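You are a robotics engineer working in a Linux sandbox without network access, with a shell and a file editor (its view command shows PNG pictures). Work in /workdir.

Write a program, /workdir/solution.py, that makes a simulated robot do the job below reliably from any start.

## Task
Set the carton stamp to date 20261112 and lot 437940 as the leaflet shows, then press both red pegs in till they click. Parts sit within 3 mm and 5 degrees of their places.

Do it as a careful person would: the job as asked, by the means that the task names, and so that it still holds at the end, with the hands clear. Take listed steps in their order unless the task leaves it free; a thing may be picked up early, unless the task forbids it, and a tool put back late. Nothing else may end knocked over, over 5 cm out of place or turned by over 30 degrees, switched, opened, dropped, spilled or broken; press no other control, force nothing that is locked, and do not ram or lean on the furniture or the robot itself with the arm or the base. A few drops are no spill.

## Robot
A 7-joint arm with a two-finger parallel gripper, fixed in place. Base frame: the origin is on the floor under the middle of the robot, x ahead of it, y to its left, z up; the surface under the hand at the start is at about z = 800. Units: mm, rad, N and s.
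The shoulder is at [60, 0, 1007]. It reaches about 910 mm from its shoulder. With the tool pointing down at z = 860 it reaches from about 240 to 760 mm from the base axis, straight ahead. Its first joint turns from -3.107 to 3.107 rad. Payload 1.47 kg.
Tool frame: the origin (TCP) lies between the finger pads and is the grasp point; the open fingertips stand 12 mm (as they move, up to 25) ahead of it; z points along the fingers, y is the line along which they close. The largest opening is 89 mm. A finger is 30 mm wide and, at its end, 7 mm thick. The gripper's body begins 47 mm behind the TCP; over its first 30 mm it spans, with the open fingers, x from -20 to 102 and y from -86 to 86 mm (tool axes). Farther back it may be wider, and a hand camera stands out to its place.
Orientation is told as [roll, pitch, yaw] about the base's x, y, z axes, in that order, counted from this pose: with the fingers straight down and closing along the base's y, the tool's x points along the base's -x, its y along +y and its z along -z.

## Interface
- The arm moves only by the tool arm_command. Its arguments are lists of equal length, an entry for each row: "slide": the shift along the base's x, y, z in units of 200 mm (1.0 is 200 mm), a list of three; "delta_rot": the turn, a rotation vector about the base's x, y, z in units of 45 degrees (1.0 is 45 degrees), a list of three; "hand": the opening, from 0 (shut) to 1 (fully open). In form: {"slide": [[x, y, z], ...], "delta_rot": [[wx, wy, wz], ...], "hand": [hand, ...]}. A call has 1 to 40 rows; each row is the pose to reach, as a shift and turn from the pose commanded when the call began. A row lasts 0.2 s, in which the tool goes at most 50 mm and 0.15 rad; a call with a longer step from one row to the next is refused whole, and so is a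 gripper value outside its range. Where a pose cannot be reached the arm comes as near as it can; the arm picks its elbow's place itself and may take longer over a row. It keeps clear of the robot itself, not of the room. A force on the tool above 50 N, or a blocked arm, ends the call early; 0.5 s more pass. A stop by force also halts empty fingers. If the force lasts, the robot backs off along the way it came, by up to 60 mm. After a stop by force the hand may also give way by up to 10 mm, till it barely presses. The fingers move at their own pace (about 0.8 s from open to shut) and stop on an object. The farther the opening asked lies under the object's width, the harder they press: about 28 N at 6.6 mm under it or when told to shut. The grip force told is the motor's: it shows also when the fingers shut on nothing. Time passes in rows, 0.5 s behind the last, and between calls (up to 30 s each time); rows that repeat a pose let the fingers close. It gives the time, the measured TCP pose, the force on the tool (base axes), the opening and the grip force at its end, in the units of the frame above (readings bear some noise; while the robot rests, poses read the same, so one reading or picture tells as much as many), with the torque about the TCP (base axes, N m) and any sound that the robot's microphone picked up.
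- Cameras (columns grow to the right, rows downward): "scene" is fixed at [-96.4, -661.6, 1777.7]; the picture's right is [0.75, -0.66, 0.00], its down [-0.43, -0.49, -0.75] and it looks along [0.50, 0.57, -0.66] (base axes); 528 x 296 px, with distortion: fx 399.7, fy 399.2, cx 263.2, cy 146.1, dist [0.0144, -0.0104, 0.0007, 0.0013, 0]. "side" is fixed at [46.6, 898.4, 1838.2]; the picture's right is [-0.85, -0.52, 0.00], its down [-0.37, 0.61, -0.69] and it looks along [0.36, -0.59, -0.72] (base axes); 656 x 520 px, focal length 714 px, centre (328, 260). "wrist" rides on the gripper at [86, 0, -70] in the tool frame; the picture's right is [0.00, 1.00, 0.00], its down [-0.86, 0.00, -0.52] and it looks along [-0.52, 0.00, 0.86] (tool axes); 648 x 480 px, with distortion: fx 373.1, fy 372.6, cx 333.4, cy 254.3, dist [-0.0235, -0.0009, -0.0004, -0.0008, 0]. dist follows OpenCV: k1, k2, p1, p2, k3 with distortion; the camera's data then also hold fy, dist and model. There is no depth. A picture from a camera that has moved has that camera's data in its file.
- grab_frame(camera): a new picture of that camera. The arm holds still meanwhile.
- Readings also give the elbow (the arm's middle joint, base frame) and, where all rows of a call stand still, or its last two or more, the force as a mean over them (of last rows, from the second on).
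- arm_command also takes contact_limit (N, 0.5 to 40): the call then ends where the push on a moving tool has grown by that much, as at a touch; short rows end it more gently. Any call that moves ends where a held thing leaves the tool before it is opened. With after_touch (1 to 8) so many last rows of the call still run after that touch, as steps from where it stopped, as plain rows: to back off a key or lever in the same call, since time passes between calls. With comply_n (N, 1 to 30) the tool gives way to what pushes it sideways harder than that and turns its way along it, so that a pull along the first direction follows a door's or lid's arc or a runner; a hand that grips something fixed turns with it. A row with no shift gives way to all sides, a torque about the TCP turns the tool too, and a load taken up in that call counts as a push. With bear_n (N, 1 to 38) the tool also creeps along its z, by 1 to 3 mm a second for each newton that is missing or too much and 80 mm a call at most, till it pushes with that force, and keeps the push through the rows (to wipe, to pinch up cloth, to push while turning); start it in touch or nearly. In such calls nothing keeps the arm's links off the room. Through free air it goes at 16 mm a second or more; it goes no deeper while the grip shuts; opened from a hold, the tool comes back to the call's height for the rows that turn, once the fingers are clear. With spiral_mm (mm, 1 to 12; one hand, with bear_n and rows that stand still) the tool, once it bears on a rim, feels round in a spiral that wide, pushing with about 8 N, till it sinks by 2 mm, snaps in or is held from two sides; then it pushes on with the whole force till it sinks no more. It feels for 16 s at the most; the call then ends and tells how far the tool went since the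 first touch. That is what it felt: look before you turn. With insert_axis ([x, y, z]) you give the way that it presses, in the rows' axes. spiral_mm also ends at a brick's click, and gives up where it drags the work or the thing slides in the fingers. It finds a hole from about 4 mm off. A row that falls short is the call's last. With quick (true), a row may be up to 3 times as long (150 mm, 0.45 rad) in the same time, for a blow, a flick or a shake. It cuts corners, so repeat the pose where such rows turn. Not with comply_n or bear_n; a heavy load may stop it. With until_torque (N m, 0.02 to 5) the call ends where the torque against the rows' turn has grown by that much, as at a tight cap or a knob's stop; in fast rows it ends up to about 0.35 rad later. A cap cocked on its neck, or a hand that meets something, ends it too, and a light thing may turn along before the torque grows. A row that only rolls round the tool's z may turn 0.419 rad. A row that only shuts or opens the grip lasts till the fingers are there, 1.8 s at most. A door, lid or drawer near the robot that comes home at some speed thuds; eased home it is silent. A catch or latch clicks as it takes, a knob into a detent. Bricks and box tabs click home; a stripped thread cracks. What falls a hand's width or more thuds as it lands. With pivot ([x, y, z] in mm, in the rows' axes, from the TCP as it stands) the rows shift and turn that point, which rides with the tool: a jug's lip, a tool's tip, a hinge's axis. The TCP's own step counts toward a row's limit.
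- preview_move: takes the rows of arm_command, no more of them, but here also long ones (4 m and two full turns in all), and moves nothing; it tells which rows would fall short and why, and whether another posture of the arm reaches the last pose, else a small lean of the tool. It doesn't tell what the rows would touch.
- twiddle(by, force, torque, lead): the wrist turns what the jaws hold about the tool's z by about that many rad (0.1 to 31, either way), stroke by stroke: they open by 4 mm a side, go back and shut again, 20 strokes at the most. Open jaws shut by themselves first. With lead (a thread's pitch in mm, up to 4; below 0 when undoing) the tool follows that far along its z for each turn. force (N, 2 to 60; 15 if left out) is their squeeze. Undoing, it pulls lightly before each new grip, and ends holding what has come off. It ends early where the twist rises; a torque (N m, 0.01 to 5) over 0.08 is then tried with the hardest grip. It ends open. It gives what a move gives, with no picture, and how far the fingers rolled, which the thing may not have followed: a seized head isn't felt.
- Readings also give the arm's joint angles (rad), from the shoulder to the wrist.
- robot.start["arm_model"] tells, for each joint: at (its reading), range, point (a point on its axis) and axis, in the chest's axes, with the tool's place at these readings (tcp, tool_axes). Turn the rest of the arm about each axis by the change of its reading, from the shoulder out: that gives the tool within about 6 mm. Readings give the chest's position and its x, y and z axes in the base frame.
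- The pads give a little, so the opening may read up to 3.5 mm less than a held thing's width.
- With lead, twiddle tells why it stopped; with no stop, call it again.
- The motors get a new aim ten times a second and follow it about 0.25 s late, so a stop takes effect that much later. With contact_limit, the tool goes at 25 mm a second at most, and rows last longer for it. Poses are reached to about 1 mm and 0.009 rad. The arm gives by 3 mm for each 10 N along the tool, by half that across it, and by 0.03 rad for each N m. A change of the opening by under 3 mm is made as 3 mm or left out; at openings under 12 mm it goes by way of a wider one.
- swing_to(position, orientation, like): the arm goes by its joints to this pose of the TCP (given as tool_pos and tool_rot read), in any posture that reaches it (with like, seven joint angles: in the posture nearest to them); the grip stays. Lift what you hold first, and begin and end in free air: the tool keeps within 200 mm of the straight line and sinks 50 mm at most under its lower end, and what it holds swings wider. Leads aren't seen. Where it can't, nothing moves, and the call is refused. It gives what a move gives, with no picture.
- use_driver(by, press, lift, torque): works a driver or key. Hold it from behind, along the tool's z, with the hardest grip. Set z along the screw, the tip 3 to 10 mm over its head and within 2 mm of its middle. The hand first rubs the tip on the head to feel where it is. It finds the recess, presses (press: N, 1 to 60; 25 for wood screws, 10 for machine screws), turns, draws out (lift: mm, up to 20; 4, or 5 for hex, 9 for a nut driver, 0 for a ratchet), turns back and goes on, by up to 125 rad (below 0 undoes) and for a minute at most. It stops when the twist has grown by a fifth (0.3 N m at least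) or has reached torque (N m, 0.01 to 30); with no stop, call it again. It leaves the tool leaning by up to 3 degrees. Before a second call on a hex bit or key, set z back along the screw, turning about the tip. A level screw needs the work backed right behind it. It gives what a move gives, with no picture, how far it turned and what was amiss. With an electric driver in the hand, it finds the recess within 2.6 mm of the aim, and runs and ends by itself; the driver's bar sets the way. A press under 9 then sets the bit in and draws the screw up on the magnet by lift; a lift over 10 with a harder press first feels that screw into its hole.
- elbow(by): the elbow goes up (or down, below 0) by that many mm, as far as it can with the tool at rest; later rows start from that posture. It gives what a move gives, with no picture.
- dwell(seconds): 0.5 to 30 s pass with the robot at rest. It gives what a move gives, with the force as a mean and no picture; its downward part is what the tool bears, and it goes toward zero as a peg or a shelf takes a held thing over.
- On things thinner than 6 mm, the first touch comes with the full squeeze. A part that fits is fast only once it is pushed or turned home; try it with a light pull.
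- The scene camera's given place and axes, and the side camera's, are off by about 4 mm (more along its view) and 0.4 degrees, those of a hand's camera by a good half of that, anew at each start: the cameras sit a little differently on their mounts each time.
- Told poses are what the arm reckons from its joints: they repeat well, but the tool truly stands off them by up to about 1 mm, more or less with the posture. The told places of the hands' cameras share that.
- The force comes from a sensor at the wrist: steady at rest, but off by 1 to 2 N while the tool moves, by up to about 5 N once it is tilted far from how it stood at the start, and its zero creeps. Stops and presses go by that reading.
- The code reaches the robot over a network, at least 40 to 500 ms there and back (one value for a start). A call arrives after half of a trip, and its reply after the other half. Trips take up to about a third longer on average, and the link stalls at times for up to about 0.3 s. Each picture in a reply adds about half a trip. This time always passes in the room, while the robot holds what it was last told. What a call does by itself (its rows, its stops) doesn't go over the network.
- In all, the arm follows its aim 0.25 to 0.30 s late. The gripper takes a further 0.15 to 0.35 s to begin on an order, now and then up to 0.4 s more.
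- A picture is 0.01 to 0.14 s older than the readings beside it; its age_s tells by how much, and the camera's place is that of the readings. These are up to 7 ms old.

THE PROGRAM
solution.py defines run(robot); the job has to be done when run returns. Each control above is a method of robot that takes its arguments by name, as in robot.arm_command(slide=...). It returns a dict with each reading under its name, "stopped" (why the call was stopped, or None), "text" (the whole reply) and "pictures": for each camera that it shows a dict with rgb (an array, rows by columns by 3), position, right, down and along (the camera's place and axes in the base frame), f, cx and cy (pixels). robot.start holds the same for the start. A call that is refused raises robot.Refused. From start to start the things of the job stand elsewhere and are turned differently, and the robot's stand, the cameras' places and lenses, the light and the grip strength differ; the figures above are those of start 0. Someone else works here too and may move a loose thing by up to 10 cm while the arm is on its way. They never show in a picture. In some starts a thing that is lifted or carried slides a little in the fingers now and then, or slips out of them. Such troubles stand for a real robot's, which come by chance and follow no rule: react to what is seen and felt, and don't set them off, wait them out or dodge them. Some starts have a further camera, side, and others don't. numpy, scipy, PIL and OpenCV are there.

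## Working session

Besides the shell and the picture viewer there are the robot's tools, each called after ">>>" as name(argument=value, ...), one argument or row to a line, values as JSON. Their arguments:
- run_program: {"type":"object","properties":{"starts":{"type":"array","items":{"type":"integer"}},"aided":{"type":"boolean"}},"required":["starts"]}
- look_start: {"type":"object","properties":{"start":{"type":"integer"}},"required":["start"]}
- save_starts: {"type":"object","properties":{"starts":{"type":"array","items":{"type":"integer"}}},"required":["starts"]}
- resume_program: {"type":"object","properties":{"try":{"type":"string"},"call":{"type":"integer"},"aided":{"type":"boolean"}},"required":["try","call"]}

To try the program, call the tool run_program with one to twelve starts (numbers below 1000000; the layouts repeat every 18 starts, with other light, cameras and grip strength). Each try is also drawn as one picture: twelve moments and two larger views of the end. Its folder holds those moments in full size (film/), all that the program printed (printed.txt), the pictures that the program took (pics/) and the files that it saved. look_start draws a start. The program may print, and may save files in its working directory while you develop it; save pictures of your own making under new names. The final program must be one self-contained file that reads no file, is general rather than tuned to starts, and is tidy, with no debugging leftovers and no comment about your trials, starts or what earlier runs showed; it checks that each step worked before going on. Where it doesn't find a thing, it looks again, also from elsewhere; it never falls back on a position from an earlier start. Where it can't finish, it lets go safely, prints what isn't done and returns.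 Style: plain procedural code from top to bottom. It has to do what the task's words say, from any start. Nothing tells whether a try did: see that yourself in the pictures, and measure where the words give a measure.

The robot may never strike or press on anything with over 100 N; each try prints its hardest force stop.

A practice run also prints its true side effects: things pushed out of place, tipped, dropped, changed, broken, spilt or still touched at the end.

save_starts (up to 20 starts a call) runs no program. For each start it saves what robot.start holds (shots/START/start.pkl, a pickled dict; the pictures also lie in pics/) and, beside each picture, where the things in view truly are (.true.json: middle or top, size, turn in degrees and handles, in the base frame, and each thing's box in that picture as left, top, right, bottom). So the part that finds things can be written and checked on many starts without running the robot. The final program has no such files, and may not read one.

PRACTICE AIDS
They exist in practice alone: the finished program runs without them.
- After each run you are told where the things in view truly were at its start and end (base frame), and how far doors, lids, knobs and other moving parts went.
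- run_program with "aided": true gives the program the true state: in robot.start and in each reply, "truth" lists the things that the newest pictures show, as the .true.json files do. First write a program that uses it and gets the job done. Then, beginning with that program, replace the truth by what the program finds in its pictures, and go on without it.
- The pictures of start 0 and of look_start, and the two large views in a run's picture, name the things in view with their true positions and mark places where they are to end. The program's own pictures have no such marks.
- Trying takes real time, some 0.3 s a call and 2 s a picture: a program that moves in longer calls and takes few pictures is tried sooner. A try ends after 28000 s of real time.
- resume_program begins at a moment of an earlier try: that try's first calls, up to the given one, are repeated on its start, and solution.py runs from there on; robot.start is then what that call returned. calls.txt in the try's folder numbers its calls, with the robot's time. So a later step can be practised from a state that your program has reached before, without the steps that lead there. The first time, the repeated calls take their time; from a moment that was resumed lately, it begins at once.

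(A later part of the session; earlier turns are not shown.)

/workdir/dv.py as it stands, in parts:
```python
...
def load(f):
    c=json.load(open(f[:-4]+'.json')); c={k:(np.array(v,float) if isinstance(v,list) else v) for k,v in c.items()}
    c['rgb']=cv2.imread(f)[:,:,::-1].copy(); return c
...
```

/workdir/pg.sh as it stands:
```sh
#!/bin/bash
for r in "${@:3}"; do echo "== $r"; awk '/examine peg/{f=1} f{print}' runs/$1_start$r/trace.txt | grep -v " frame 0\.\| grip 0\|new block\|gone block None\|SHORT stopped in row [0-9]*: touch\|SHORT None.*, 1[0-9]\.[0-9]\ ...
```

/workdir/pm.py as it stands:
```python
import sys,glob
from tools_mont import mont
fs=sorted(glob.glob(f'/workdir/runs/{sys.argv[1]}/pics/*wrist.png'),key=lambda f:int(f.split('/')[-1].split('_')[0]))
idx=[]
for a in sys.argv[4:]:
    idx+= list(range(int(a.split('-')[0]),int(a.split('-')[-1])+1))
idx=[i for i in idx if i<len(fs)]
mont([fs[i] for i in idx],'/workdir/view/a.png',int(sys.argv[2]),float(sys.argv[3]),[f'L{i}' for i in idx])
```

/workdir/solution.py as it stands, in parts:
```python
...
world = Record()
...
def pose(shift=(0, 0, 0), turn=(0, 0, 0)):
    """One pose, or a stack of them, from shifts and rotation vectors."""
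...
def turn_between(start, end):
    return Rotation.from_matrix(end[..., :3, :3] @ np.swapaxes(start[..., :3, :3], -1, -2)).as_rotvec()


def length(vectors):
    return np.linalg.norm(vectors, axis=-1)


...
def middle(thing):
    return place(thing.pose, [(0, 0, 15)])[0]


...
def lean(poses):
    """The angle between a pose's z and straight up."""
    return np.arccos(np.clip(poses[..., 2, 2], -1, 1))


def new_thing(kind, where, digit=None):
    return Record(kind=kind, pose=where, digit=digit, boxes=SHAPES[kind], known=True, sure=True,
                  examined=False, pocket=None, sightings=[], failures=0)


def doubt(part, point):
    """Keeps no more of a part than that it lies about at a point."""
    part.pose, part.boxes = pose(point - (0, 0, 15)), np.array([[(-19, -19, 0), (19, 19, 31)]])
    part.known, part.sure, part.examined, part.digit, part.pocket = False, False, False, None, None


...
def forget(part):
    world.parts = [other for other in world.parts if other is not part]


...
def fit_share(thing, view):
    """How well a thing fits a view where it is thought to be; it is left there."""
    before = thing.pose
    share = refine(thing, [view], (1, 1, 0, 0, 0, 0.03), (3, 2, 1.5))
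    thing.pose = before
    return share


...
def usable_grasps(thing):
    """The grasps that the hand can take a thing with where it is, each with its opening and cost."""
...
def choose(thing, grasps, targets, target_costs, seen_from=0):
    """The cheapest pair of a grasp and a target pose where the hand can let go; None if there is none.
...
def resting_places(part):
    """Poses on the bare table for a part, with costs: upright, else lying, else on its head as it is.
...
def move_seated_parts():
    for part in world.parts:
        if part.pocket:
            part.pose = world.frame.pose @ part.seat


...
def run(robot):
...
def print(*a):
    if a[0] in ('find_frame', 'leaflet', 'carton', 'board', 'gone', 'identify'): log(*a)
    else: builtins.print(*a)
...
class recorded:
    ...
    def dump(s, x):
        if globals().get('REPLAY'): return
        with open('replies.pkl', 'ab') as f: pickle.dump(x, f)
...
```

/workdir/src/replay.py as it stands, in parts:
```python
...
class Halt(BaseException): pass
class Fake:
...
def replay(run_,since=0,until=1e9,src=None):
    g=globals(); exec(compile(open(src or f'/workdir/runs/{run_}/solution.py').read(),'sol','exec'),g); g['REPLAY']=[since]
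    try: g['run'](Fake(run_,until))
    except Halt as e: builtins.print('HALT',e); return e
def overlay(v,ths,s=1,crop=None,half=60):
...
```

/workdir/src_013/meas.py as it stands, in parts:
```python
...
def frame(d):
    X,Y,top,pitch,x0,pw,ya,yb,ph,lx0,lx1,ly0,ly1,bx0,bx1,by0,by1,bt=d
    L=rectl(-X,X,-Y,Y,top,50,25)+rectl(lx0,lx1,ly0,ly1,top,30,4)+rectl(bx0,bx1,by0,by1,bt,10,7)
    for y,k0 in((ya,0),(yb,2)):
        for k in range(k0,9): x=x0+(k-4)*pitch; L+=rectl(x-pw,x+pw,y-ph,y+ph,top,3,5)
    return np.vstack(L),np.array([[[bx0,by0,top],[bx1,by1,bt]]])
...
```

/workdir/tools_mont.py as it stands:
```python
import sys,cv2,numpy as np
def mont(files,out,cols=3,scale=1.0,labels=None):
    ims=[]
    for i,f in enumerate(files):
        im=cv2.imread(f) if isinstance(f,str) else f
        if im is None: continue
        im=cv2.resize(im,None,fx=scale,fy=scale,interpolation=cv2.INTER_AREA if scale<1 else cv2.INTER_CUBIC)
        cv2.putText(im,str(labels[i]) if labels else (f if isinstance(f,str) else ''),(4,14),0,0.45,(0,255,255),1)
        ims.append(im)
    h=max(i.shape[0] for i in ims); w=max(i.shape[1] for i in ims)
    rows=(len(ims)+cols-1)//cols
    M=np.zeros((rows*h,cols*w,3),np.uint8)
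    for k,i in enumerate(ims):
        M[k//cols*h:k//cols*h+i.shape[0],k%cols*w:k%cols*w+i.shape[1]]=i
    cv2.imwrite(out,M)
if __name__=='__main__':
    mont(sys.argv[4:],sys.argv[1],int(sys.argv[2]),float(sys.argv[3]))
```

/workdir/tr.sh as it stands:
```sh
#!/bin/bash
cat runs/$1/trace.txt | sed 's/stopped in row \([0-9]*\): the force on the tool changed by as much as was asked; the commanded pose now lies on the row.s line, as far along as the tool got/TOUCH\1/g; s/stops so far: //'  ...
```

```bash
cd /workdir && cat > sm.sh <<'EOF'
#!/bin/bash
# summary of unusual events
for r in "${@:2}"; do f=runs/$1_start$r/trace.txt; echo "== $r  in:$(grep -c ' in [bp]' $f) bear:$(grep -c ' bear ' $f) spiral:$(grep -c ' spiral ' $f)"; grep -v " frame (\| grip 0\| in [bp]\| sits 0\.[5-9]\| gripped 0\.[3-9]\| take [0-9a-z]* 0\.[4-9].* True\| spiral \| bear \|find_frame\|leaflet\|carton\|board\| press \| ease \|new block\|new peg\|gone block None\|left the tool.*\[\|L13 frame\| parts \|as much as was asked\| down .*lean\|examine peg\|identify peg None 0.0 .0\.[5-9]" $f | cut -c1-105 | sed 's/  */ /g; s/stopped in row.*//' | head -${N:-40}; done
EOF
for s in 182 186; do echo == $s; grep -v "new block\|gone block None\|as much as was asked; the commanded pose now lies on the row's line, as far along as the tool got *\[" runs/015_start$s/trace.txt | sed 's/  */ /g; s/\[.mean force.*//; s/\["stopped in row.*//' | cut -c1-135 | awk '/ parts /{print} /take 6|examine block 6|identify block 6/{f=1} f{print}' | head -60; done
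```

```text
== 182
51s L13 parts 6 2 2 1 1 2 3 5 9 4 5 8 1 0 7 4 0 8 peg? block?
247s L32 take 6 0.85 True [ 0. -0.1 0. ] [ 495. -298. 815.] lean 1 open 32
256s L33 gripped 0.47 [0. 0. 0.] [-0. 0.3 -0. ] [ 0.3 -0.3 -0.1] [0.1 0.6 0.1] 20.1
270s L34 grip 0.44 0.47 0.1 [ 0. -0. -0.]
275s L34 down [ 0.1 -0.6 0.1] [0.1, 0.1, 0.4] lean 1 0
282s L35 take 6 0.65 True [-0.5 -0. 0. ] [469. 79. 815.] lean 0 open 32
288s L36 gripped 0.67 [0. 0. 0.] [-0.3 0.3 -0. ] [0.1 0.3 0.3] [-0.1 -0.2 0.4] 20.1
292s L37 grip 0.65 0.67 0.1 [ 0. -0. -0.]
297s L37 down [ 0.4 -0.1 -0.2] [0.2, -0.1, 0.3] lean 0 0
304s L38 take 6 0.67 True [-0.3 -0. 0. ] [470. 80. 815.] lean 0 open 32
313s L39 gripped 0.51 [0. 0. 0.] [-0.2 0.4 -0. ] [ 0.2 0.2 -0.4] [-0.1 -0.1 -0.2] 20.1
317s L40 grip 0.59 0.51 0.2 [-0. -0. 0.]
322s L40 down [ 0. 0.4 -0.3] [-0.1, 0.0, 0.6] lean 0 0
330s L41 take 6 0.64 True [-0.1 0.5 0. ] [470. 81. 815.] lean 0 open 32
336s L42 gripped 0.63 [0. 0. 0.] [-0.8 0.2 0. ] [-0.3 0.1 -0.3] [0.3 0.2 0.4] 20.1
340s L43 grip 0.62 0.63 0.3 [0. 0. 0.]
344s L43 down [ 0.4 -0.4 -0.4] [0.1, -0.3, 2.5] lean 0 0
351s L44 take 6 0.72 True [-0.5 0.9 0. ] [470. 81. 815.] lean 0 open 32
358s L45 gripped 0.58 [0. 0. 0.] [-0. 0.3 0. ] [-0.1 -0.1 -0.1] [0.2 0.2 0.1] 20.1
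362s L46 grip 0.47 0.58 0.4 [-0. 0. 0.]
367s L46 down [ 0.5 -0.2 -0.3] [0.1, 0.1, 0.5] lean 0 0
374s L47 take 6 0.69 True [-0.9 0.7 0. ] [529. 80. 815.] lean 0 open 32
383s L48 gripped 0.49 [0. 0. 0.] [-0.3 0.3 -0. ] [-0.3 0.1 0.4] [ 0. -0.1 -0.1] 20.1
388s L49 grip 0.46 0.49 0.6 [-0. -0. -0.]
393s L49 down [ 0.4 0. -0.2] [0.3, -0.1, 0.5] lean 0 0
400s L50 take 6 0.69 True [-0.1 0.7 0. ] [470. 81. 815.] lean 0 open 32
408s L51 gripped 0.41 [0. 0. 0.] [-0.2 0.3 0. ] [-0. 0.6 -0. ] [-0.1 -0. 0.2] 20.1
412s L52 grip 0.35 0.41 0.3 [-0. 0. -0.]
418s L52 down [ 0.5 0.3 -0.2] [0.3, 0.0, 0.4] lean 0 0
425s L53 take 6 0.67 True [-0.3 0.2 0. ] [500. 111. 815.] lean 0 open 32
431s L54 gripped 0.57 [0. 0. 0.] [-0.5 0.3 -0. ] [-0.4 -0.4 0.6] [ 0. -0.1 -0.1] 20.1
435s L55 grip 0.5 0.57 0.3 [ 0. -0. -0.]
440s L55 down [ 0.3 -0.1 -0.1] [-0.9, -0.1, 3.5] lean 0 0
447s L56 take 6 0.69 True [-0. 0.5 0. ] [470. 80. 815.] lean 0 open 32
454s L57 gripped 0.64 [0. 0. 0.] [-0.8 0.4 0. ] [-0.3 -0. 0.1] [-0.3 0.3 -0.4] 20.1
458s L58 grip 0.63 0.64 0.1 [ 0. -0. -0.]
462s L58 down [ 0.5 0.2 -0.3] [-0.6, -0.5, 3.2] lean 0 0
469s L59 take 6 0.7 True [-0.2 0.7 0. ] [470. 81. 815.] lean 0 open 32
476s L60 gripped 0.59 [0. 0. 0.] [-0.3 0.3 -0. ] [ 0.5 -0.2 -0. ] [-0.4 -0.1 0.2] 20.1
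480s L61 grip 0.49 0.59 0.2 [0. 0. 0.]
484s L61 down [ 0.4 -0. -0.1] [-0.4, 0.1, 2.8] lean 0 0
492s L62 take 6 0.69 True [-0.8 -0.1 0. ] [500. 110. 815.] lean 0 open 32
500s L63 gripped 0.56 [0. 0. 0.] [-0.1 0.4 -0. ] [ 0.2 -0.3 0.9] [-0.1 -0.1 -0.1] 20.1
505s L64 grip 0.48 0.56 1.3 [-0. 0. -0.]
505s L64 SLID 0.6 [-1. -0.1 3.5] [ 0. 1.4 -0.1]
510s L64 down [-0.1 0.3 -1.2] [0.2, 0.1, 2.3] lean 1 0
517s L65 take 6 0.64 True [-0.2 0.7 0. ] [410. 81. 815.] lean 0 open 32
526s L66 gripped 0.48 [0. 0. 0.] [-0.4 0.3 0. ] [0.1 0.2 0.7] [0.1 0. 0.1] 20.1
530s L67 grip 0.48 0.48 0.1 [-0. 0. 0.]
535s L67 down [ 0.5 1.3 -0.3] [0.1, 0.0, 0.2] lean 0 0
542s L68 take 6 0.72 True [-0.6 -0.7 0. ] [440. 81. 815.] lean 0 open 32
552s L69 gripped 0.59 [0. 0. 0.] [-0.4 0.4 0. ] [0.8 0.5 0.2] [-0. 0. -0.1] 20.1
556s L70 grip 0.57 0.59 0.0 [0. 0. 0.]
560s L70 down [-0.2 0.1 -0.7] [-0.1, 0.1, 0.7] lean 0 0
568s L71 take 6 0.63 True [-0.2 0.2 0. ] [410. 80. 815.] lean 0 open 32
574s L72 gripped 0.55 [0. 0. 0.] [-0.3 0.3 -0. ] [ 0.2 -0.2 0.3] [ 0.2 -0.3 0.3] 20.1
578s L73 grip 0.46 0.55 0.1 [ 0. -0. 0.]
582s L73 down [ 0. -0.1 -0.4] [-0.2, -0.1, 3.2] lean 0 0
590s L74 take 6 0.69 True [-0.1 0.5 0. ] [440. 80. 815.] lean 0 open 32
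597s L75 gripped 0.6 [0. 0. 0.] [-0.3 0.3 0. ] [0.4 0. 0.4] [ 0.4 -0.1 0.2] 20.1
== 186
45s L13 parts 0 2 3 1 1 1 4 5 0 8 6 9 7 5 8 4 2 2 peg? peg?
227s L46 take 6 0.58 False [-0. -0.7 0. ] [559. 12. 818.] lean 4 open 41
227s L46 examine block 6 [559. 12. 818.]
240s L50 identify block 6 0.86 [0.58 0.56 0.53 0.49 0.44] [556.9 11.6 818.4] [0.01 0.07 1. ]
245s L51 take 6 0.51 True [1.4 0.3 0. ] [558. 12. 818.] lean 4 open 41
250s L52 gripped 0.27 [0. 0. 0.] [1.2 0.1 0. ] [-0.3 0.3 -0.3] [-0.1 0.1 -0. ] 28.4
257s L53 grip 0.33 0.27 1.1 [-0. 0. 0.]
257s L53 SLID 0.43 [0.2 1.1 0.6] [0.2 0.9 0.1]
257s L53 frame lost 0.41
271s L55 SHORT stopped in row 17: the held thing left the tool; the commanded pose is now the measured one [ 20.7 -75.4 -18.3] [0.1, -0
271s L55 find_frame [622. 250.] 3.11 2
271s L55 LOST 6 [511. 179. 996.] stopped in row 17: the held thing left the tool; the commanded pose is now the measured one
289s L59 take 6 0.22 True [ 0.3 -0.7 0. ] [677. 176. 815.] lean 0 open 41
289s L59 examine block 6 [677. 176. 815.]
303s L63 frame lost 0.37
314s L66 find_frame [622. 250.] 6.06 3
314s L66 identify block None 0.0 [0.41 0.39 0.36 0.36 0.34] [674.7 174.3 836.9] [-0.1 -0.56 -0.82]
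314s L66 not identified block [671. 176. 823.]
314s L66 SEARCH block 6
347s L76 take 6 0.31 True [-0. -1.7 0. ] [673. 177. 824.] lean 1 open 41
347s L76 examine block 6 [673. 177. 824.]
358s L80 identify block 9 0.66 [0.42 0.4 0.37 0.37 0.36] [677.8 173.4 834.1] [-0.07 0.48 0.87]
358s L80 not identified block [686. 173. 815.]
358s L80 SEARCH block 6
393s L90 take 6 0.3 False [0.5 0. 0. ] [674. 180. 825.] lean 3 open 41
393s L90 examine block 6 [674. 180. 825.]
405s L94 examine block None [713. 158. 814.]
418s L98 frame lost 0.3
428s L101 find_frame [623. 250.] 5.68 3
428s L101 gone block 6 [672. 179. 815.] [1. 0.12 0. ]
428s L101 identify block 6 0.66 [0.47 0.4 0.38 0.38 0.36] [676. 174.1 832.9] [-0.03 0.38 0.93]
434s L102 changed
454s L106 take 6 0.24 True [-0.1 -0.8 0. ] [672. 173. 815.] lean 0 open 41
454s L106 examine block 6 [672. 173. 815.]
468s L110 frame lost 0.35
480s L113 find_frame [623. 251.] 5.99 3
480s L113 identify block 9 0.52 [0.42 0.41 0.37 0.37 0.37] [677.5 170.8 828.1] [-0.19 -0.29 0.94]
480s L113 not identified block [672. 173. 815.]
480s L113 SEARCH block 6
516s L123 take 6 0.25 False [0.4 0.2 0. ] [674. 180. 824.] lean 1 open 41
516s L123 examine block 6 [674. 180. 824.]
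529s L127 identify block None 0.0 [0.42 0.41 0.4 0.39 0.38] [675.7 175.8 833. ] [ 0.03 0.01 -1. ]
529s L127 not identified block [682. 175. 815.]
529s L127 SEARCH block 6
566s L137 take 6 0.32 True [ 0.2 -1.3 0. ] [675. 176. 815.] lean 0 open 41
566s L137 examine block 6 [675. 176. 815.]
580s L141 frame lost 0.35
593s L144 find_frame [623. 250.] 5.97 3
593s L144 identify block None 0.0 [0.4 0.38 0.37 0.37 0.36] [676.5 174.8 834. ] [ 0.15 0.12 -0.98]
593s L144 not identified block [675. 176. 815.]
593s L144 SEARCH block 6
629s L154 take 6 0.27 True [1.3 0.1 0. ] [675. 180. 825.] lean 1 open 41
629s L154 examine block 6 [675. 180. 825.]
641s L158 gone block 0 [673. 165. 815.] [0.44 0.33 0.61 0. ]
641s L158 examine block None [714. 157. 814.]
654s L162 frame lost 0.29
664s L165 find_frame [624. 251.] 5.7 3
664s L165 identify block 7 0.46 [0.41 0.39 0.36 0.36 0.34] [677.7 173.4 824.9] [-0.05 0.03 1. ]
664s L165 not identified block [714. 157. 814.]
671s L166 take 6 0.26 True [ 0.4 -0.3 0. ] [672. 178. 815.] lean 0 open 41
```

```bash
cd /workdir && grep -v "new block\|gone block None" runs/015_start186/trace.txt | sed 's/  */ /g; s/\[.mean force.*//; s/\["stopped in row.*//' | cut -c1-125 | head -62 | grep -v SHORT; python3 pm.py 015_start186 3 0.8 46 52 53 59 62 63
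```

```text
0s L0 find_frame [624. 252.] 3.49 2
24s L9 find_frame [619. 250.] 6.93 9
24s L9 leaflet [790. 349.] 2.69 0.62
24s L9 carton [282. 647.] 1.78
24s L9 board [451. 440.] 4.54
24s L9 board [805. 88.] 3.57
45s L13 frame [622.7 252.7] 0.61 [-0.2 -1.2 6.2] [0.05 0.1 ]
45s L13 new peg [470. 130. 814.] 389
45s L13 new peg [576. 544. 814.] 573
45s L13 parts 0 2 3 1 1 1 4 5 0 8 6 9 7 5 8 4 2 2 peg? peg?
54s L14 take 2 0.76 True [ 0.8 -2.7 0. ] [727. 294. 817.] lean 12 open 41
59s L15 gripped 0.28 [0. 0. 0.] [0.4 0.3 0.1] [-0.1 0.4 0.3] [-0.1 0.3 -0.3] 28.1
66s L16 grip 0.31 0.28 0.8 [-0. 0. -0.]
66s L16 frame (30.5, 0) 0.69 [2.2 1.1 0.1]
71s L16 in block [-0.1 0.2 18.1] [-1.8 0.4 1.9] [-0.9, 2.6, 0.5] lean 10 28.1 
72s L16 ease [572.9, 334.7, 849.6] [-1.0, 2.7, 0.4]
73s L16 ease [572.9, 334.7, 849.7] [-0.2, 3.1, -1.1]
74s L16 ease [572.9, 334.9, 850.1] [-0.4, 1.1, 0.0]
78s L17 sits 0.9 [-0.2 0.7 -0.1] 1.1
82s L18 take 0 0.88 True [ 1. -1.4 0. ] [643. 406. 817.] lean 9 open 41
89s L19 gripped 0.34 [0. 0. 0.] [ 0.9 -0.1 0.1] [0.5 0.1 0.1] [-0.3 0.4 -0.2] 28.1
95s L20 grip 0.33 0.34 0.0 [ 0. -0. -0.]
95s L20 frame lost 0.39
117s L23 find_frame [623. 252.] 5.3 3
124s L24 grip 0.32 0.34 0.0 [-0. 0. -0.]
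124s L24 frame (30.5, 1) 0.51 [-1.4 -1. -1.5]
127s L24 in block [ 0.3 0.1 17.6] [ 0.8 0. 14.5] [0.8, 0.7, 0.2] lean 10 28.1 
130s L24 bear [1.6 0.7 3.7] [3.0, 1.3, 3.0] 
131s L24 ease [587.0, 321.7, 850.4] [1.9, 0.7, 2.6]
132s L24 ease [587.0, 321.7, 850.4] [3.0, 1.5, -0.2]
133s L24 ease [587.1, 321.8, 850.3] [0.9, 0.2, 0.4]
136s L25 sits 0.88 [0. 0. 0.5] 1.4
136s L25 examine block None [514. 322. 814.]
148s L29 not identified block [514. 322. 814.]
153s L30 take 2 0.39 False [-1.1 -1.1 0. ] [371. 203. 816.] lean 2 open 41
153s L30 examine block 2 [371. 203. 816.]
166s L34 identify block 2 0.9 [0.59 0.56 0.55 0.53 0.4 ] [370. 203.9 816.9] [0.04 0.04 1. ]
166s L34 examine block 2 [509. 360. 816.]
182s L38 frame lost 0.41
194s L41 find_frame [623. 251.] 5.91 3
194s L41 identify block 2 0.87 [0.49 0.49 0.48 0.38 0.37] [505.6 359.3 817.8] [-0.05 -0.08 1. ]
194s L41 not identified block [509. 360. 816.]
201s L42 take 2 0.78 True [-0. 0. 0.] [370. 202. 815.] lean 0 open 41
206s L43 gripped 0.33 [0. 0. 0.] [ 0.2 -0.2 0. ] [-0.6 0.4 0. ] [-0.4 0.2 0. ] 28.1
212s L44 grip 0.31 0.33 0.2 [ 0. -0. -0.]
212s L44 frame (30.5, 2) 0.54 [-1.5 -1.3 -1.1]
216s L44 in block [ 0.1 -0.1 17.8] [-0.2 1.6 1.5] [0.1, 0.8, 3.9] lean 0 28.1 []
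217s L44 ease [608.1, 303.9, 845.6] [2.1, 1.2, 1.8]
218s L44 ease [608.0, 304.0, 845.6] [2.9, 1.6, 0.2]
220s L44 ease [608.1, 304.0, 845.6] [1.1, 0.7, 0.9]
223s L45 sits 0.91 [-0.5 0. -0.2] 1.6
227s L46 take 6 0.58 False [-0. -0.7 0. ] [559. 12. 818.] lean 4 open 41
227s L46 examine block 6 [559. 12. 818.]
240s L50 identify block 6 0.86 [0.58 0.56 0.53 0.49 0.44] [556.9 11.6 818.4] [0.01 0.07 1. ]
245s L51 take 6 0.51 True [1.4 0.3 0. ] [558. 12. 818.] lean 4 open 41
250s L52 gripped 0.27 [0. 0. 0.] [1.2 0.1 0. ] [-0.3 0.3 -0.3] [-0.1 0.1 -0. ] 28.4
257s L53 grip 0.33 0.27 1.1 [-0. 0. 0.]
257s L53 SLID 0.43 [0.2 1.1 0.6] [0.2 0.9 0.1]
257s L53 frame lost 0.41
```

View /workdir/view/a.png

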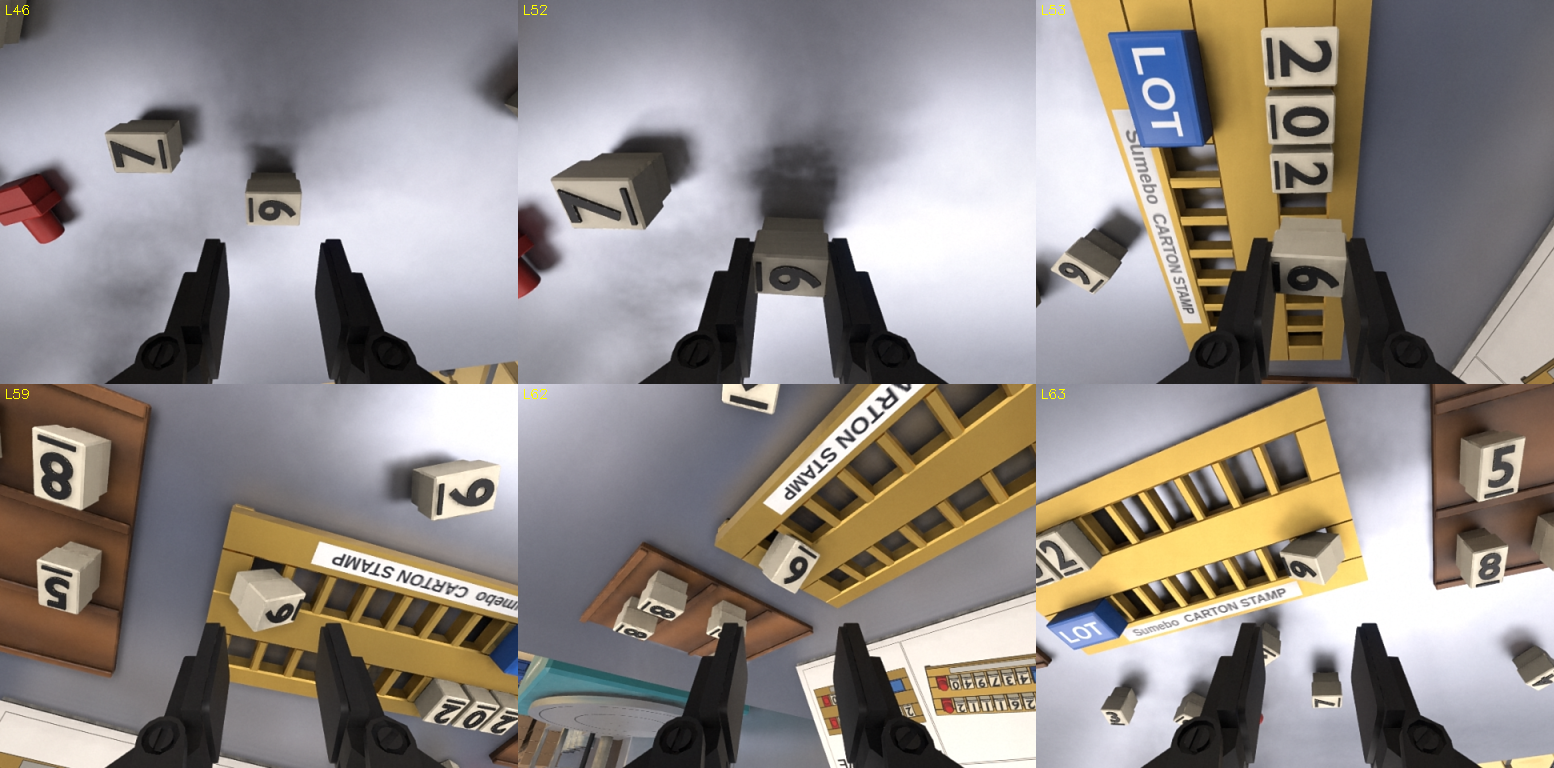

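```bash
cd /workdir && grep -h "L1[0-9] frame \[" runs/01[2345]_*/trace.txt | awk '{$1="";$2="";print}' | sed 's/\[ */[/g' | cut -c1-60 | sort -k4 | awk '{print}' | column -c 200 | head -30
cat > src/t23.py <<'EOF'
exec(open('/workdir/src/replay.py').read())
run_=sys.argv[1]
g=globals(); exec(compile(open(f'/workdir/runs/{run_}/solution.py').read(),'sol','exec'),g); REPLAY=[1e9]
old=refine; S=[]
def refine(thing,views,*a,**k):
    if k.get('calibrate'): S.append((views,thing.pose.copy(),world.camera_error.copy()))
    r=old(thing,views,*a,**k)
    if len(S)==2: raise Halt()
    return r
try: run(Fake(run_,1e9))
except Halt: pass
refine=old; print=builtins.print; np.set_printoptions(suppress=True,precision=2)
pickle.dump((S,{k:v for k,v in vars(world).items() if k!='robot'}),open(f'/tmp/cal_{run_}.pkl','wb'))
def st(): return world.frame.pose[:2,3],np.degrees(np.arctan2(world.frame.pose[1,0],world.frame.pose[0,0])).round(2),world.camera_error[:3,3],np.degrees(turn_between(np.eye(4),world.camera_error))
print(S[1][1][:2,3],S[1][2][:3,3]); print(st())
V=S[1][0]
for i in range(5):
    s=refine(world.frame,V,(3,3,0,0,0,.02),(7,5,4,3,2,1.5),calibrate=True); print(round(s,2),st(),[round(fit_share(world.frame,v),2) for v in V])
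EOF
python3 src/t23.py 015_start186
```

```text
[621.43 253.39] [-1.85  1.08  5.88]
(array([622.71, 252.67]), np.float64(-40.93), array([-0.17, -1.17,  6.18]), array([-0.3 , -0.55, -0.07]))
0.73 (array([622.99, 250.66]), np.float64(-40.89), array([-3.25, -2.22,  5.63]), array([-0.18, -0.04,  0.05])) [np.float64(0.0), np.float64(0.89), np.float64(0.83), np.float64(0.0), np.float64(0.0), np.float64(0.86), np.float64(0.87), np.float64(0.83), np.float64(0.0), np.float64(0.8), np.float64(0.59), np.float64(0.6), np.float64(0.84)]
0.73 (array([623.  , 250.65]), np.float64(-40.88), array([-3.3 , -2.2 ,  5.64]), array([-0.18, -0.03,  0.05])) [np.float64(0.0), np.float64(0.9), np.float64(0.83), np.float64(0.0), np.float64(0.0), np.float64(0.86), np.float64(0.87), np.float64(0.83), np.float64(0.0), np.float64(0.79), np.float64(0.59), np.float64(0.6), np.float64(0.84)]
0.73 (array([623.  , 250.65]), np.float64(-40.88), array([-3.31, -2.2 ,  5.64]), array([-0.18, -0.03,  0.05])) [np.float64(0.0), np.float64(0.9), np.float64(0.83), np.float64(0.0), np.float64(0.0), np.float64(0.86), np.float64(0.87), np.float64(0.83), np.float64(0.0), np.float64(0.79), np.float64(0.6), np.float64(0.6), np.float64(0.84)]
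0.73 (array([623.  , 250.65]), np.float64(-40.89), array([-3.3 , -2.19,  5.65]), array([-0.18, -0.03,  0.05])) [np.float64(0.0), np.float64(0.9), np.float64(0.83), np.float64(0.0), np.float64(0.0), np.float64(0.86), np.float64(0.86), np.float64(0.83), np.float64(0.0), np.float64(0.79), np.float64(0.59), np.float64(0.6), np.float64(0.83)]
0.73 (array([623.  , 250.65]), np.float64(-40.88), array([-3.3 , -2.2 ,  5.65]), array([-0.18, -0.03,  0.05])) [np.float64(0.0), np.float64(0.9), np.float64(0.83), np.float64(0.0), np.float64(0.0), np.float64(0.86), np.float64(0.86), np.float64(0.83), np.float64(0.0), np.float64(0.8), np.float64(0.59), np.float64(0.6), np.float64(0.84)]bash: column: command not found
```

```bash
cd /workdir && cat > src/t24.py <<'EOF'
exec(open('/workdir/src/replay.py').read())
import time
for run_ in sys.argv[1:]:
    g=globals(); exec(compile(open(f'/workdir/runs/{run_}/solution.py').read(),'sol','exec'),g); REPLAY=[1e9]
    old=refine; S=[]
    def refine(thing,views,*a,**k):
        if k.get('calibrate'): S.append((views,thing.pose.copy(),world.camera_error.copy()))
        r=old(thing,views,*a,**k)
        if len(S)==2: S.append(r); raise Halt()
        return r
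    try: run(Fake(run_,1e9))
    except Halt: pass
    refine=old; print=builtins.print; np.set_printoptions(suppress=True,precision=1)
    def st(): return f"{world.frame.pose[:2,3]} {world.camera_error[:3,3]} {np.degrees(turn_between(np.eye(4),world.camera_error))}"
    V=S[1][0]; out=[f'{run_} {S[2]:.2f} {st()}']
    t=time.time()
    for i in range(2): s=refine(world.frame,V,(3,3,0,0,0,.02),(7,5,4,3,2,1.5),calibrate=True)
    out.append(f'| {s:.2f} {world.camera_error[:3,3]}')
    best=(s,world.frame.pose,world.camera_error); b0=best; A=[]
    for d in np.vstack([np.eye(3),-np.eye(3)])*3.5:
        world.frame.pose,world.camera_error=b0[1],b0[2]@pose(d)
        for i in range(2): s=refine(world.frame,V,(3,3,0,0,0,.02),(7,5,4,3,2,1.5),calibrate=True)
        A.append(round(s,2))
        if s>best[0]: best=(s,world.frame.pose,world.camera_error)
    _,world.frame.pose,world.camera_error=best
    print(*out,f'| {best[0]:.2f} {world.camera_error[:3,3]} min {min(A)} {time.time()-t:.0f}s',flush=True)
EOF
(python3 src/t24.py $(cd runs; ls -d 015_*) > /tmp/c1.txt 2>&1 & python3 src/t24.py $(cd runs; ls -d 014_* 012_start1* | head -12) > /tmp/c2.txt 2>&1; wait); cat /tmp/c1.txt /tmp/c2.txt
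```

```text
015_start180 0.76 [626.8  40.9] [-2.5 -1.1  0.1] [0.  0.2 0. ] | 0.76 [-2.6 -1.2  0.1] | 0.76 [-2.5 -1.2  0.1] min 0.76 4s
015_start181 0.65 [673.8  10.1] [ 0.2 -0.7  1.5] [0.1 0.  0.3] | 0.65 [ 0.2 -0.6  1.5] | 0.65 [ 0.2 -0.6  1.5] min 0.6 3s
015_start182 0.74 [525.6 -58.3] [-0.8  0.  -0.2] [-0.1 -0.   0.1] | 0.74 [-0.8  0.  -0.2] | 0.75 [-0.8  0.  -0.2] min 0.74 3s
015_start183 0.76 [637.8 115.4] [-2.3 -0.4  1.8] [-0.2  0.   0.1] | 0.76 [-2.3 -0.5  1.8] | 0.76 [-2.3 -0.4  1.8] min 0.76 3s
015_start184 0.71 [370.  44.] [-0.8 -1.1  4.9] [ 0.2 -0.2 -0.1] | 0.71 [-0.7 -1.1  5. ] | 0.71 [-0.7 -1.1  5. ] min 0.71 3s
015_start185 0.71 [608.9 -88.4] [-0.3 -0.2 -1.2] [-0.1 -0.  -0.2] | 0.71 [-0.3 -0.3 -1.2] | 0.71 [-0.3 -0.2 -1.2] min 0.71 4s
015_start186 0.61 [622.7 252.7] [-0.2 -1.2  6.2] [-0.3 -0.5 -0.1] | 0.73 [-3.3 -2.2  5.6] | 0.73 [-3.3 -2.2  5.6] min 0.73 4s
015_start187 0.78 [580.9  11.2] [-3.3  0.7 -1.6] [-0.1  0.  -0.1] | 0.78 [-3.3  0.7 -1.6] | 0.78 [-3.3  0.7 -1.6] min 0.78 3s
015_start188 0.79 [628.4 113.9] [-2.5 -0.9  0.8] [-0.1 -0.1 -0.2] | 0.79 [-2.5 -0.9  0.8] | 0.80 [-2.5 -0.9  0.8] min 0.79 3s
015_start189 0.65 [563.4 315.8] [ 0.5  0.2 -2.8] [-0.1  0.2  0.2] | 0.68 [-0.1 -0.4 -2.8] | 0.68 [-0.1 -0.4 -2.8] min 0.68 3s
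012_start1 0.63 [672.8  10.9] [0.4 0.  0.6] [ 0.1  0.1 -0.2] | 0.63 [0.3 0.  0.6] | 0.63 [0.4 0.1 0.6] min 0.63 4s
012_start11 0.71 [612.8  66.4] [-0.6 -0.4  0.8] [-0.1 -0.3 -0.1] | 0.71 [-0.6 -0.5  0.8] | 0.71 [-0.6 -0.5  0.8] min 0.71 3s
012_start12 0.84 [763.3  20.9] [-1.7  0.6  0.8] [-0.  -0.3  0.2] | 0.84 [-1.7  0.5  0.7] | 0.84 [-1.7  0.5  0.7] min 0.84 4s
012_start13 0.76 [556.2 329.9] [1.7 1.9 1.2] [ 0.  -0.2 -0. ] | 0.76 [1.7 1.9 1.2] | 0.76 [1.7 1.9 1.2] min 0.67 4s
012_start14 0.74 [592.7  -1.5] [ 1.1 -1.   3. ] [ 0.2 -0.   0.2] | 0.74 [ 1.1 -1.   3. ] | 0.74 [ 1.1 -1.   3. ] min 0.74 3s
012_start17 0.67 [379.1 364.4] [0.  1.1 4.3] [ 0.1 -0.   0.2] | 0.67 [-0.   1.1  4.3] | 0.67 [-0.   1.1  4.3] min 0.67 4s
014_start10 0.75 [683.1  59.2] [ 0.9 -1.1  3.8] [-0.1 -0.1 -0. ] | 0.75 [ 0.9 -1.1  3.8] | 0.75 [ 0.9 -1.1  3.9] min 0.75 4s
014_start11 0.72 [612.7  66.3] [-0.6 -0.4  0.8] [-0.1 -0.3 -0.1] | 0.72 [-0.6 -0.4  0.8] | 0.72 [-0.6 -0.4  0.8] min 0.71 3s
014_start12 0.81 [763.1  21.1] [-1.3  0.3  0.7] [-0.1 -0.4  0.2] | 0.82 [-1.3  0.3  0.7] | 0.82 [-1.3  0.3  0.7] min 0.81 3s
014_start15 0.78 [578.3  20.5] [-2.1 -0.8  1.3] [0.  0.1 0.1] | 0.78 [-2.1 -0.7  1.3] | 0.78 [-2.1 -0.8  1.3] min 0.78 4s
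014_start16 0.76 [627.4 -60. ] [-3.3  0.4  6.1] [ 0.1 -0.  -0.1] | 0.76 [-3.3  0.4  6.1] | 0.76 [-3.3  0.4  6.1] min 0.76 3s
014_start4 0.75 [370.3  43.1] [-1.  -0.   0.9] [-0.1  0.1 -0.1] | 0.74 [-1. -0.  1.] | 0.75 [-1. -0.  1.] min 0.75 4s
```

```bash
cd /workdir && cat > src/t25.py <<'EOF'
exec(open('/workdir/src/replay.py').read())
run_='015_start186'
g=globals(); exec(compile(open(f'/workdir/runs/{run_}/solution.py').read(),'sol','exec'),g); REPLAY=[1e9]
old=identify; S=[]
def identify(part,views):
    if world.reply['clock']>300: S.append((middle(part),views))
    if len(S)==7: raise Halt()
    return old(part,views)
try: run(Fake(run_,1e9))
except Halt: pass
pickle.dump((S,{k:v for k,v in vars(world).items() if k!='robot'}),open(f'/tmp/id_{run_}.pkl','wb'))
EOF
python3 src/t25.py
cat > src/t26.py <<'EOF'
exec(open('/workdir/src/replay.py').read())
exec(open('/workdir/solution.py').read()); REPLAY=[0]
S,W=pickle.load(open('/tmp/id_015_start186.pkl','rb')); vars(world).update(W); world.grasps={}
np.set_printoptions(suppress=True,precision=2)
world.camera_error=pose((-3.3,-2.2,5.65),np.radians((-.18,-.03,.05)))
world.frame.pose=pose((623,250.65,800),(0,0,np.radians(-40.88))); move_seated_parts()
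world.parts=[p for p in world.parts if length(middle(p)-(678,172,828))>45]
ims=[]
for c,V in S:
    p=new_thing('block',None); doubt(p,c); world.parts.append(p)
    ok=identify(p,V)
    U=usable_grasps(p) if ok else []
    plan=choose(p,U,*resting_places(p))
    builtins.print(ok,c.round(),[round(fit_share(world.frame,v),2) for v in V],len(U),plan and round(np.degrees(lean(plan.target))))
    ims+=[overlay(v,[p],3,(678,172,828),55) for v in V]; forget(p)
cv2.imwrite('/workdir/view/a.png',np.vstack([np.hstack(ims[i:i+4]) for i in range(0,12,4)]))
EOF
python3 src/t26.py
```

```text
664s L165 identify block 4 0.31 [0.36 0.36 0.33 0.3  0.3 ] [680.  171.6 829.8] [-0.83  0.38  0.4 ]
False [671. 176. 823.] [np.float64(0.91), np.float64(0.51), np.float64(0.68), np.float64(0.53)] 0 None
664s L165 identify block 9 0.47 [0.43 0.43 0.42 0.41 0.41] [675.6 175.3 830. ] [ 0.   -0.09  1.  ]
True [686. 173. 815.] [np.float64(0.83), np.float64(0.81), np.float64(0.5), np.float64(0.82)] 654 0
664s L165 identify block 9 0.49 [0.45 0.44 0.43 0.41 0.4 ] [676.  175.7 830. ] [0.03 0.07 1.  ]
True [713. 158. 814.] [np.float64(0.65), np.float64(0.83), np.float64(0.79), np.float64(0.87)] 685 0
664s L165 identify block 1 0.21 [0.54 0.53 0.38 0.35 0.35] [677.5 173.4 828.9] [-0.03  0.83  0.56]
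True [672. 173. 815.] [np.float64(0.73), np.float64(0.67), np.float64(0.85), np.float64(0.6)] 370 0
664s L165 identify block None 0.0 [0.46 0.45 0.43 0.42 0.41] [676.1 175.4 831. ] [-0.04 -0.03 -1.  ]
True [682. 175. 815.] [np.float64(0.81), np.float64(0.88), np.float64(0.51), np.float64(0.82)] 227 90
664s L165 identify block 4 0.43 [0.38 0.37 0.36 0.35 0.34] [675.6 174.9 831.7] [0.08 0.24 0.97]
False [675. 176. 815.] [np.float64(0.73), np.float64(0.67), np.float64(0.8), np.float64(0.59)] 0 None
664s L165 identify block 9 0.51 [0.43 0.43 0.41 0.38 0.38] [676.4 175.8 828.4] [ 0.04 -0.06  1.  ]
True [714. 157. 814.] [np.float64(0.65), np.float64(0.8), np.float64(0.78), np.float64(0.89)] 651 0
```

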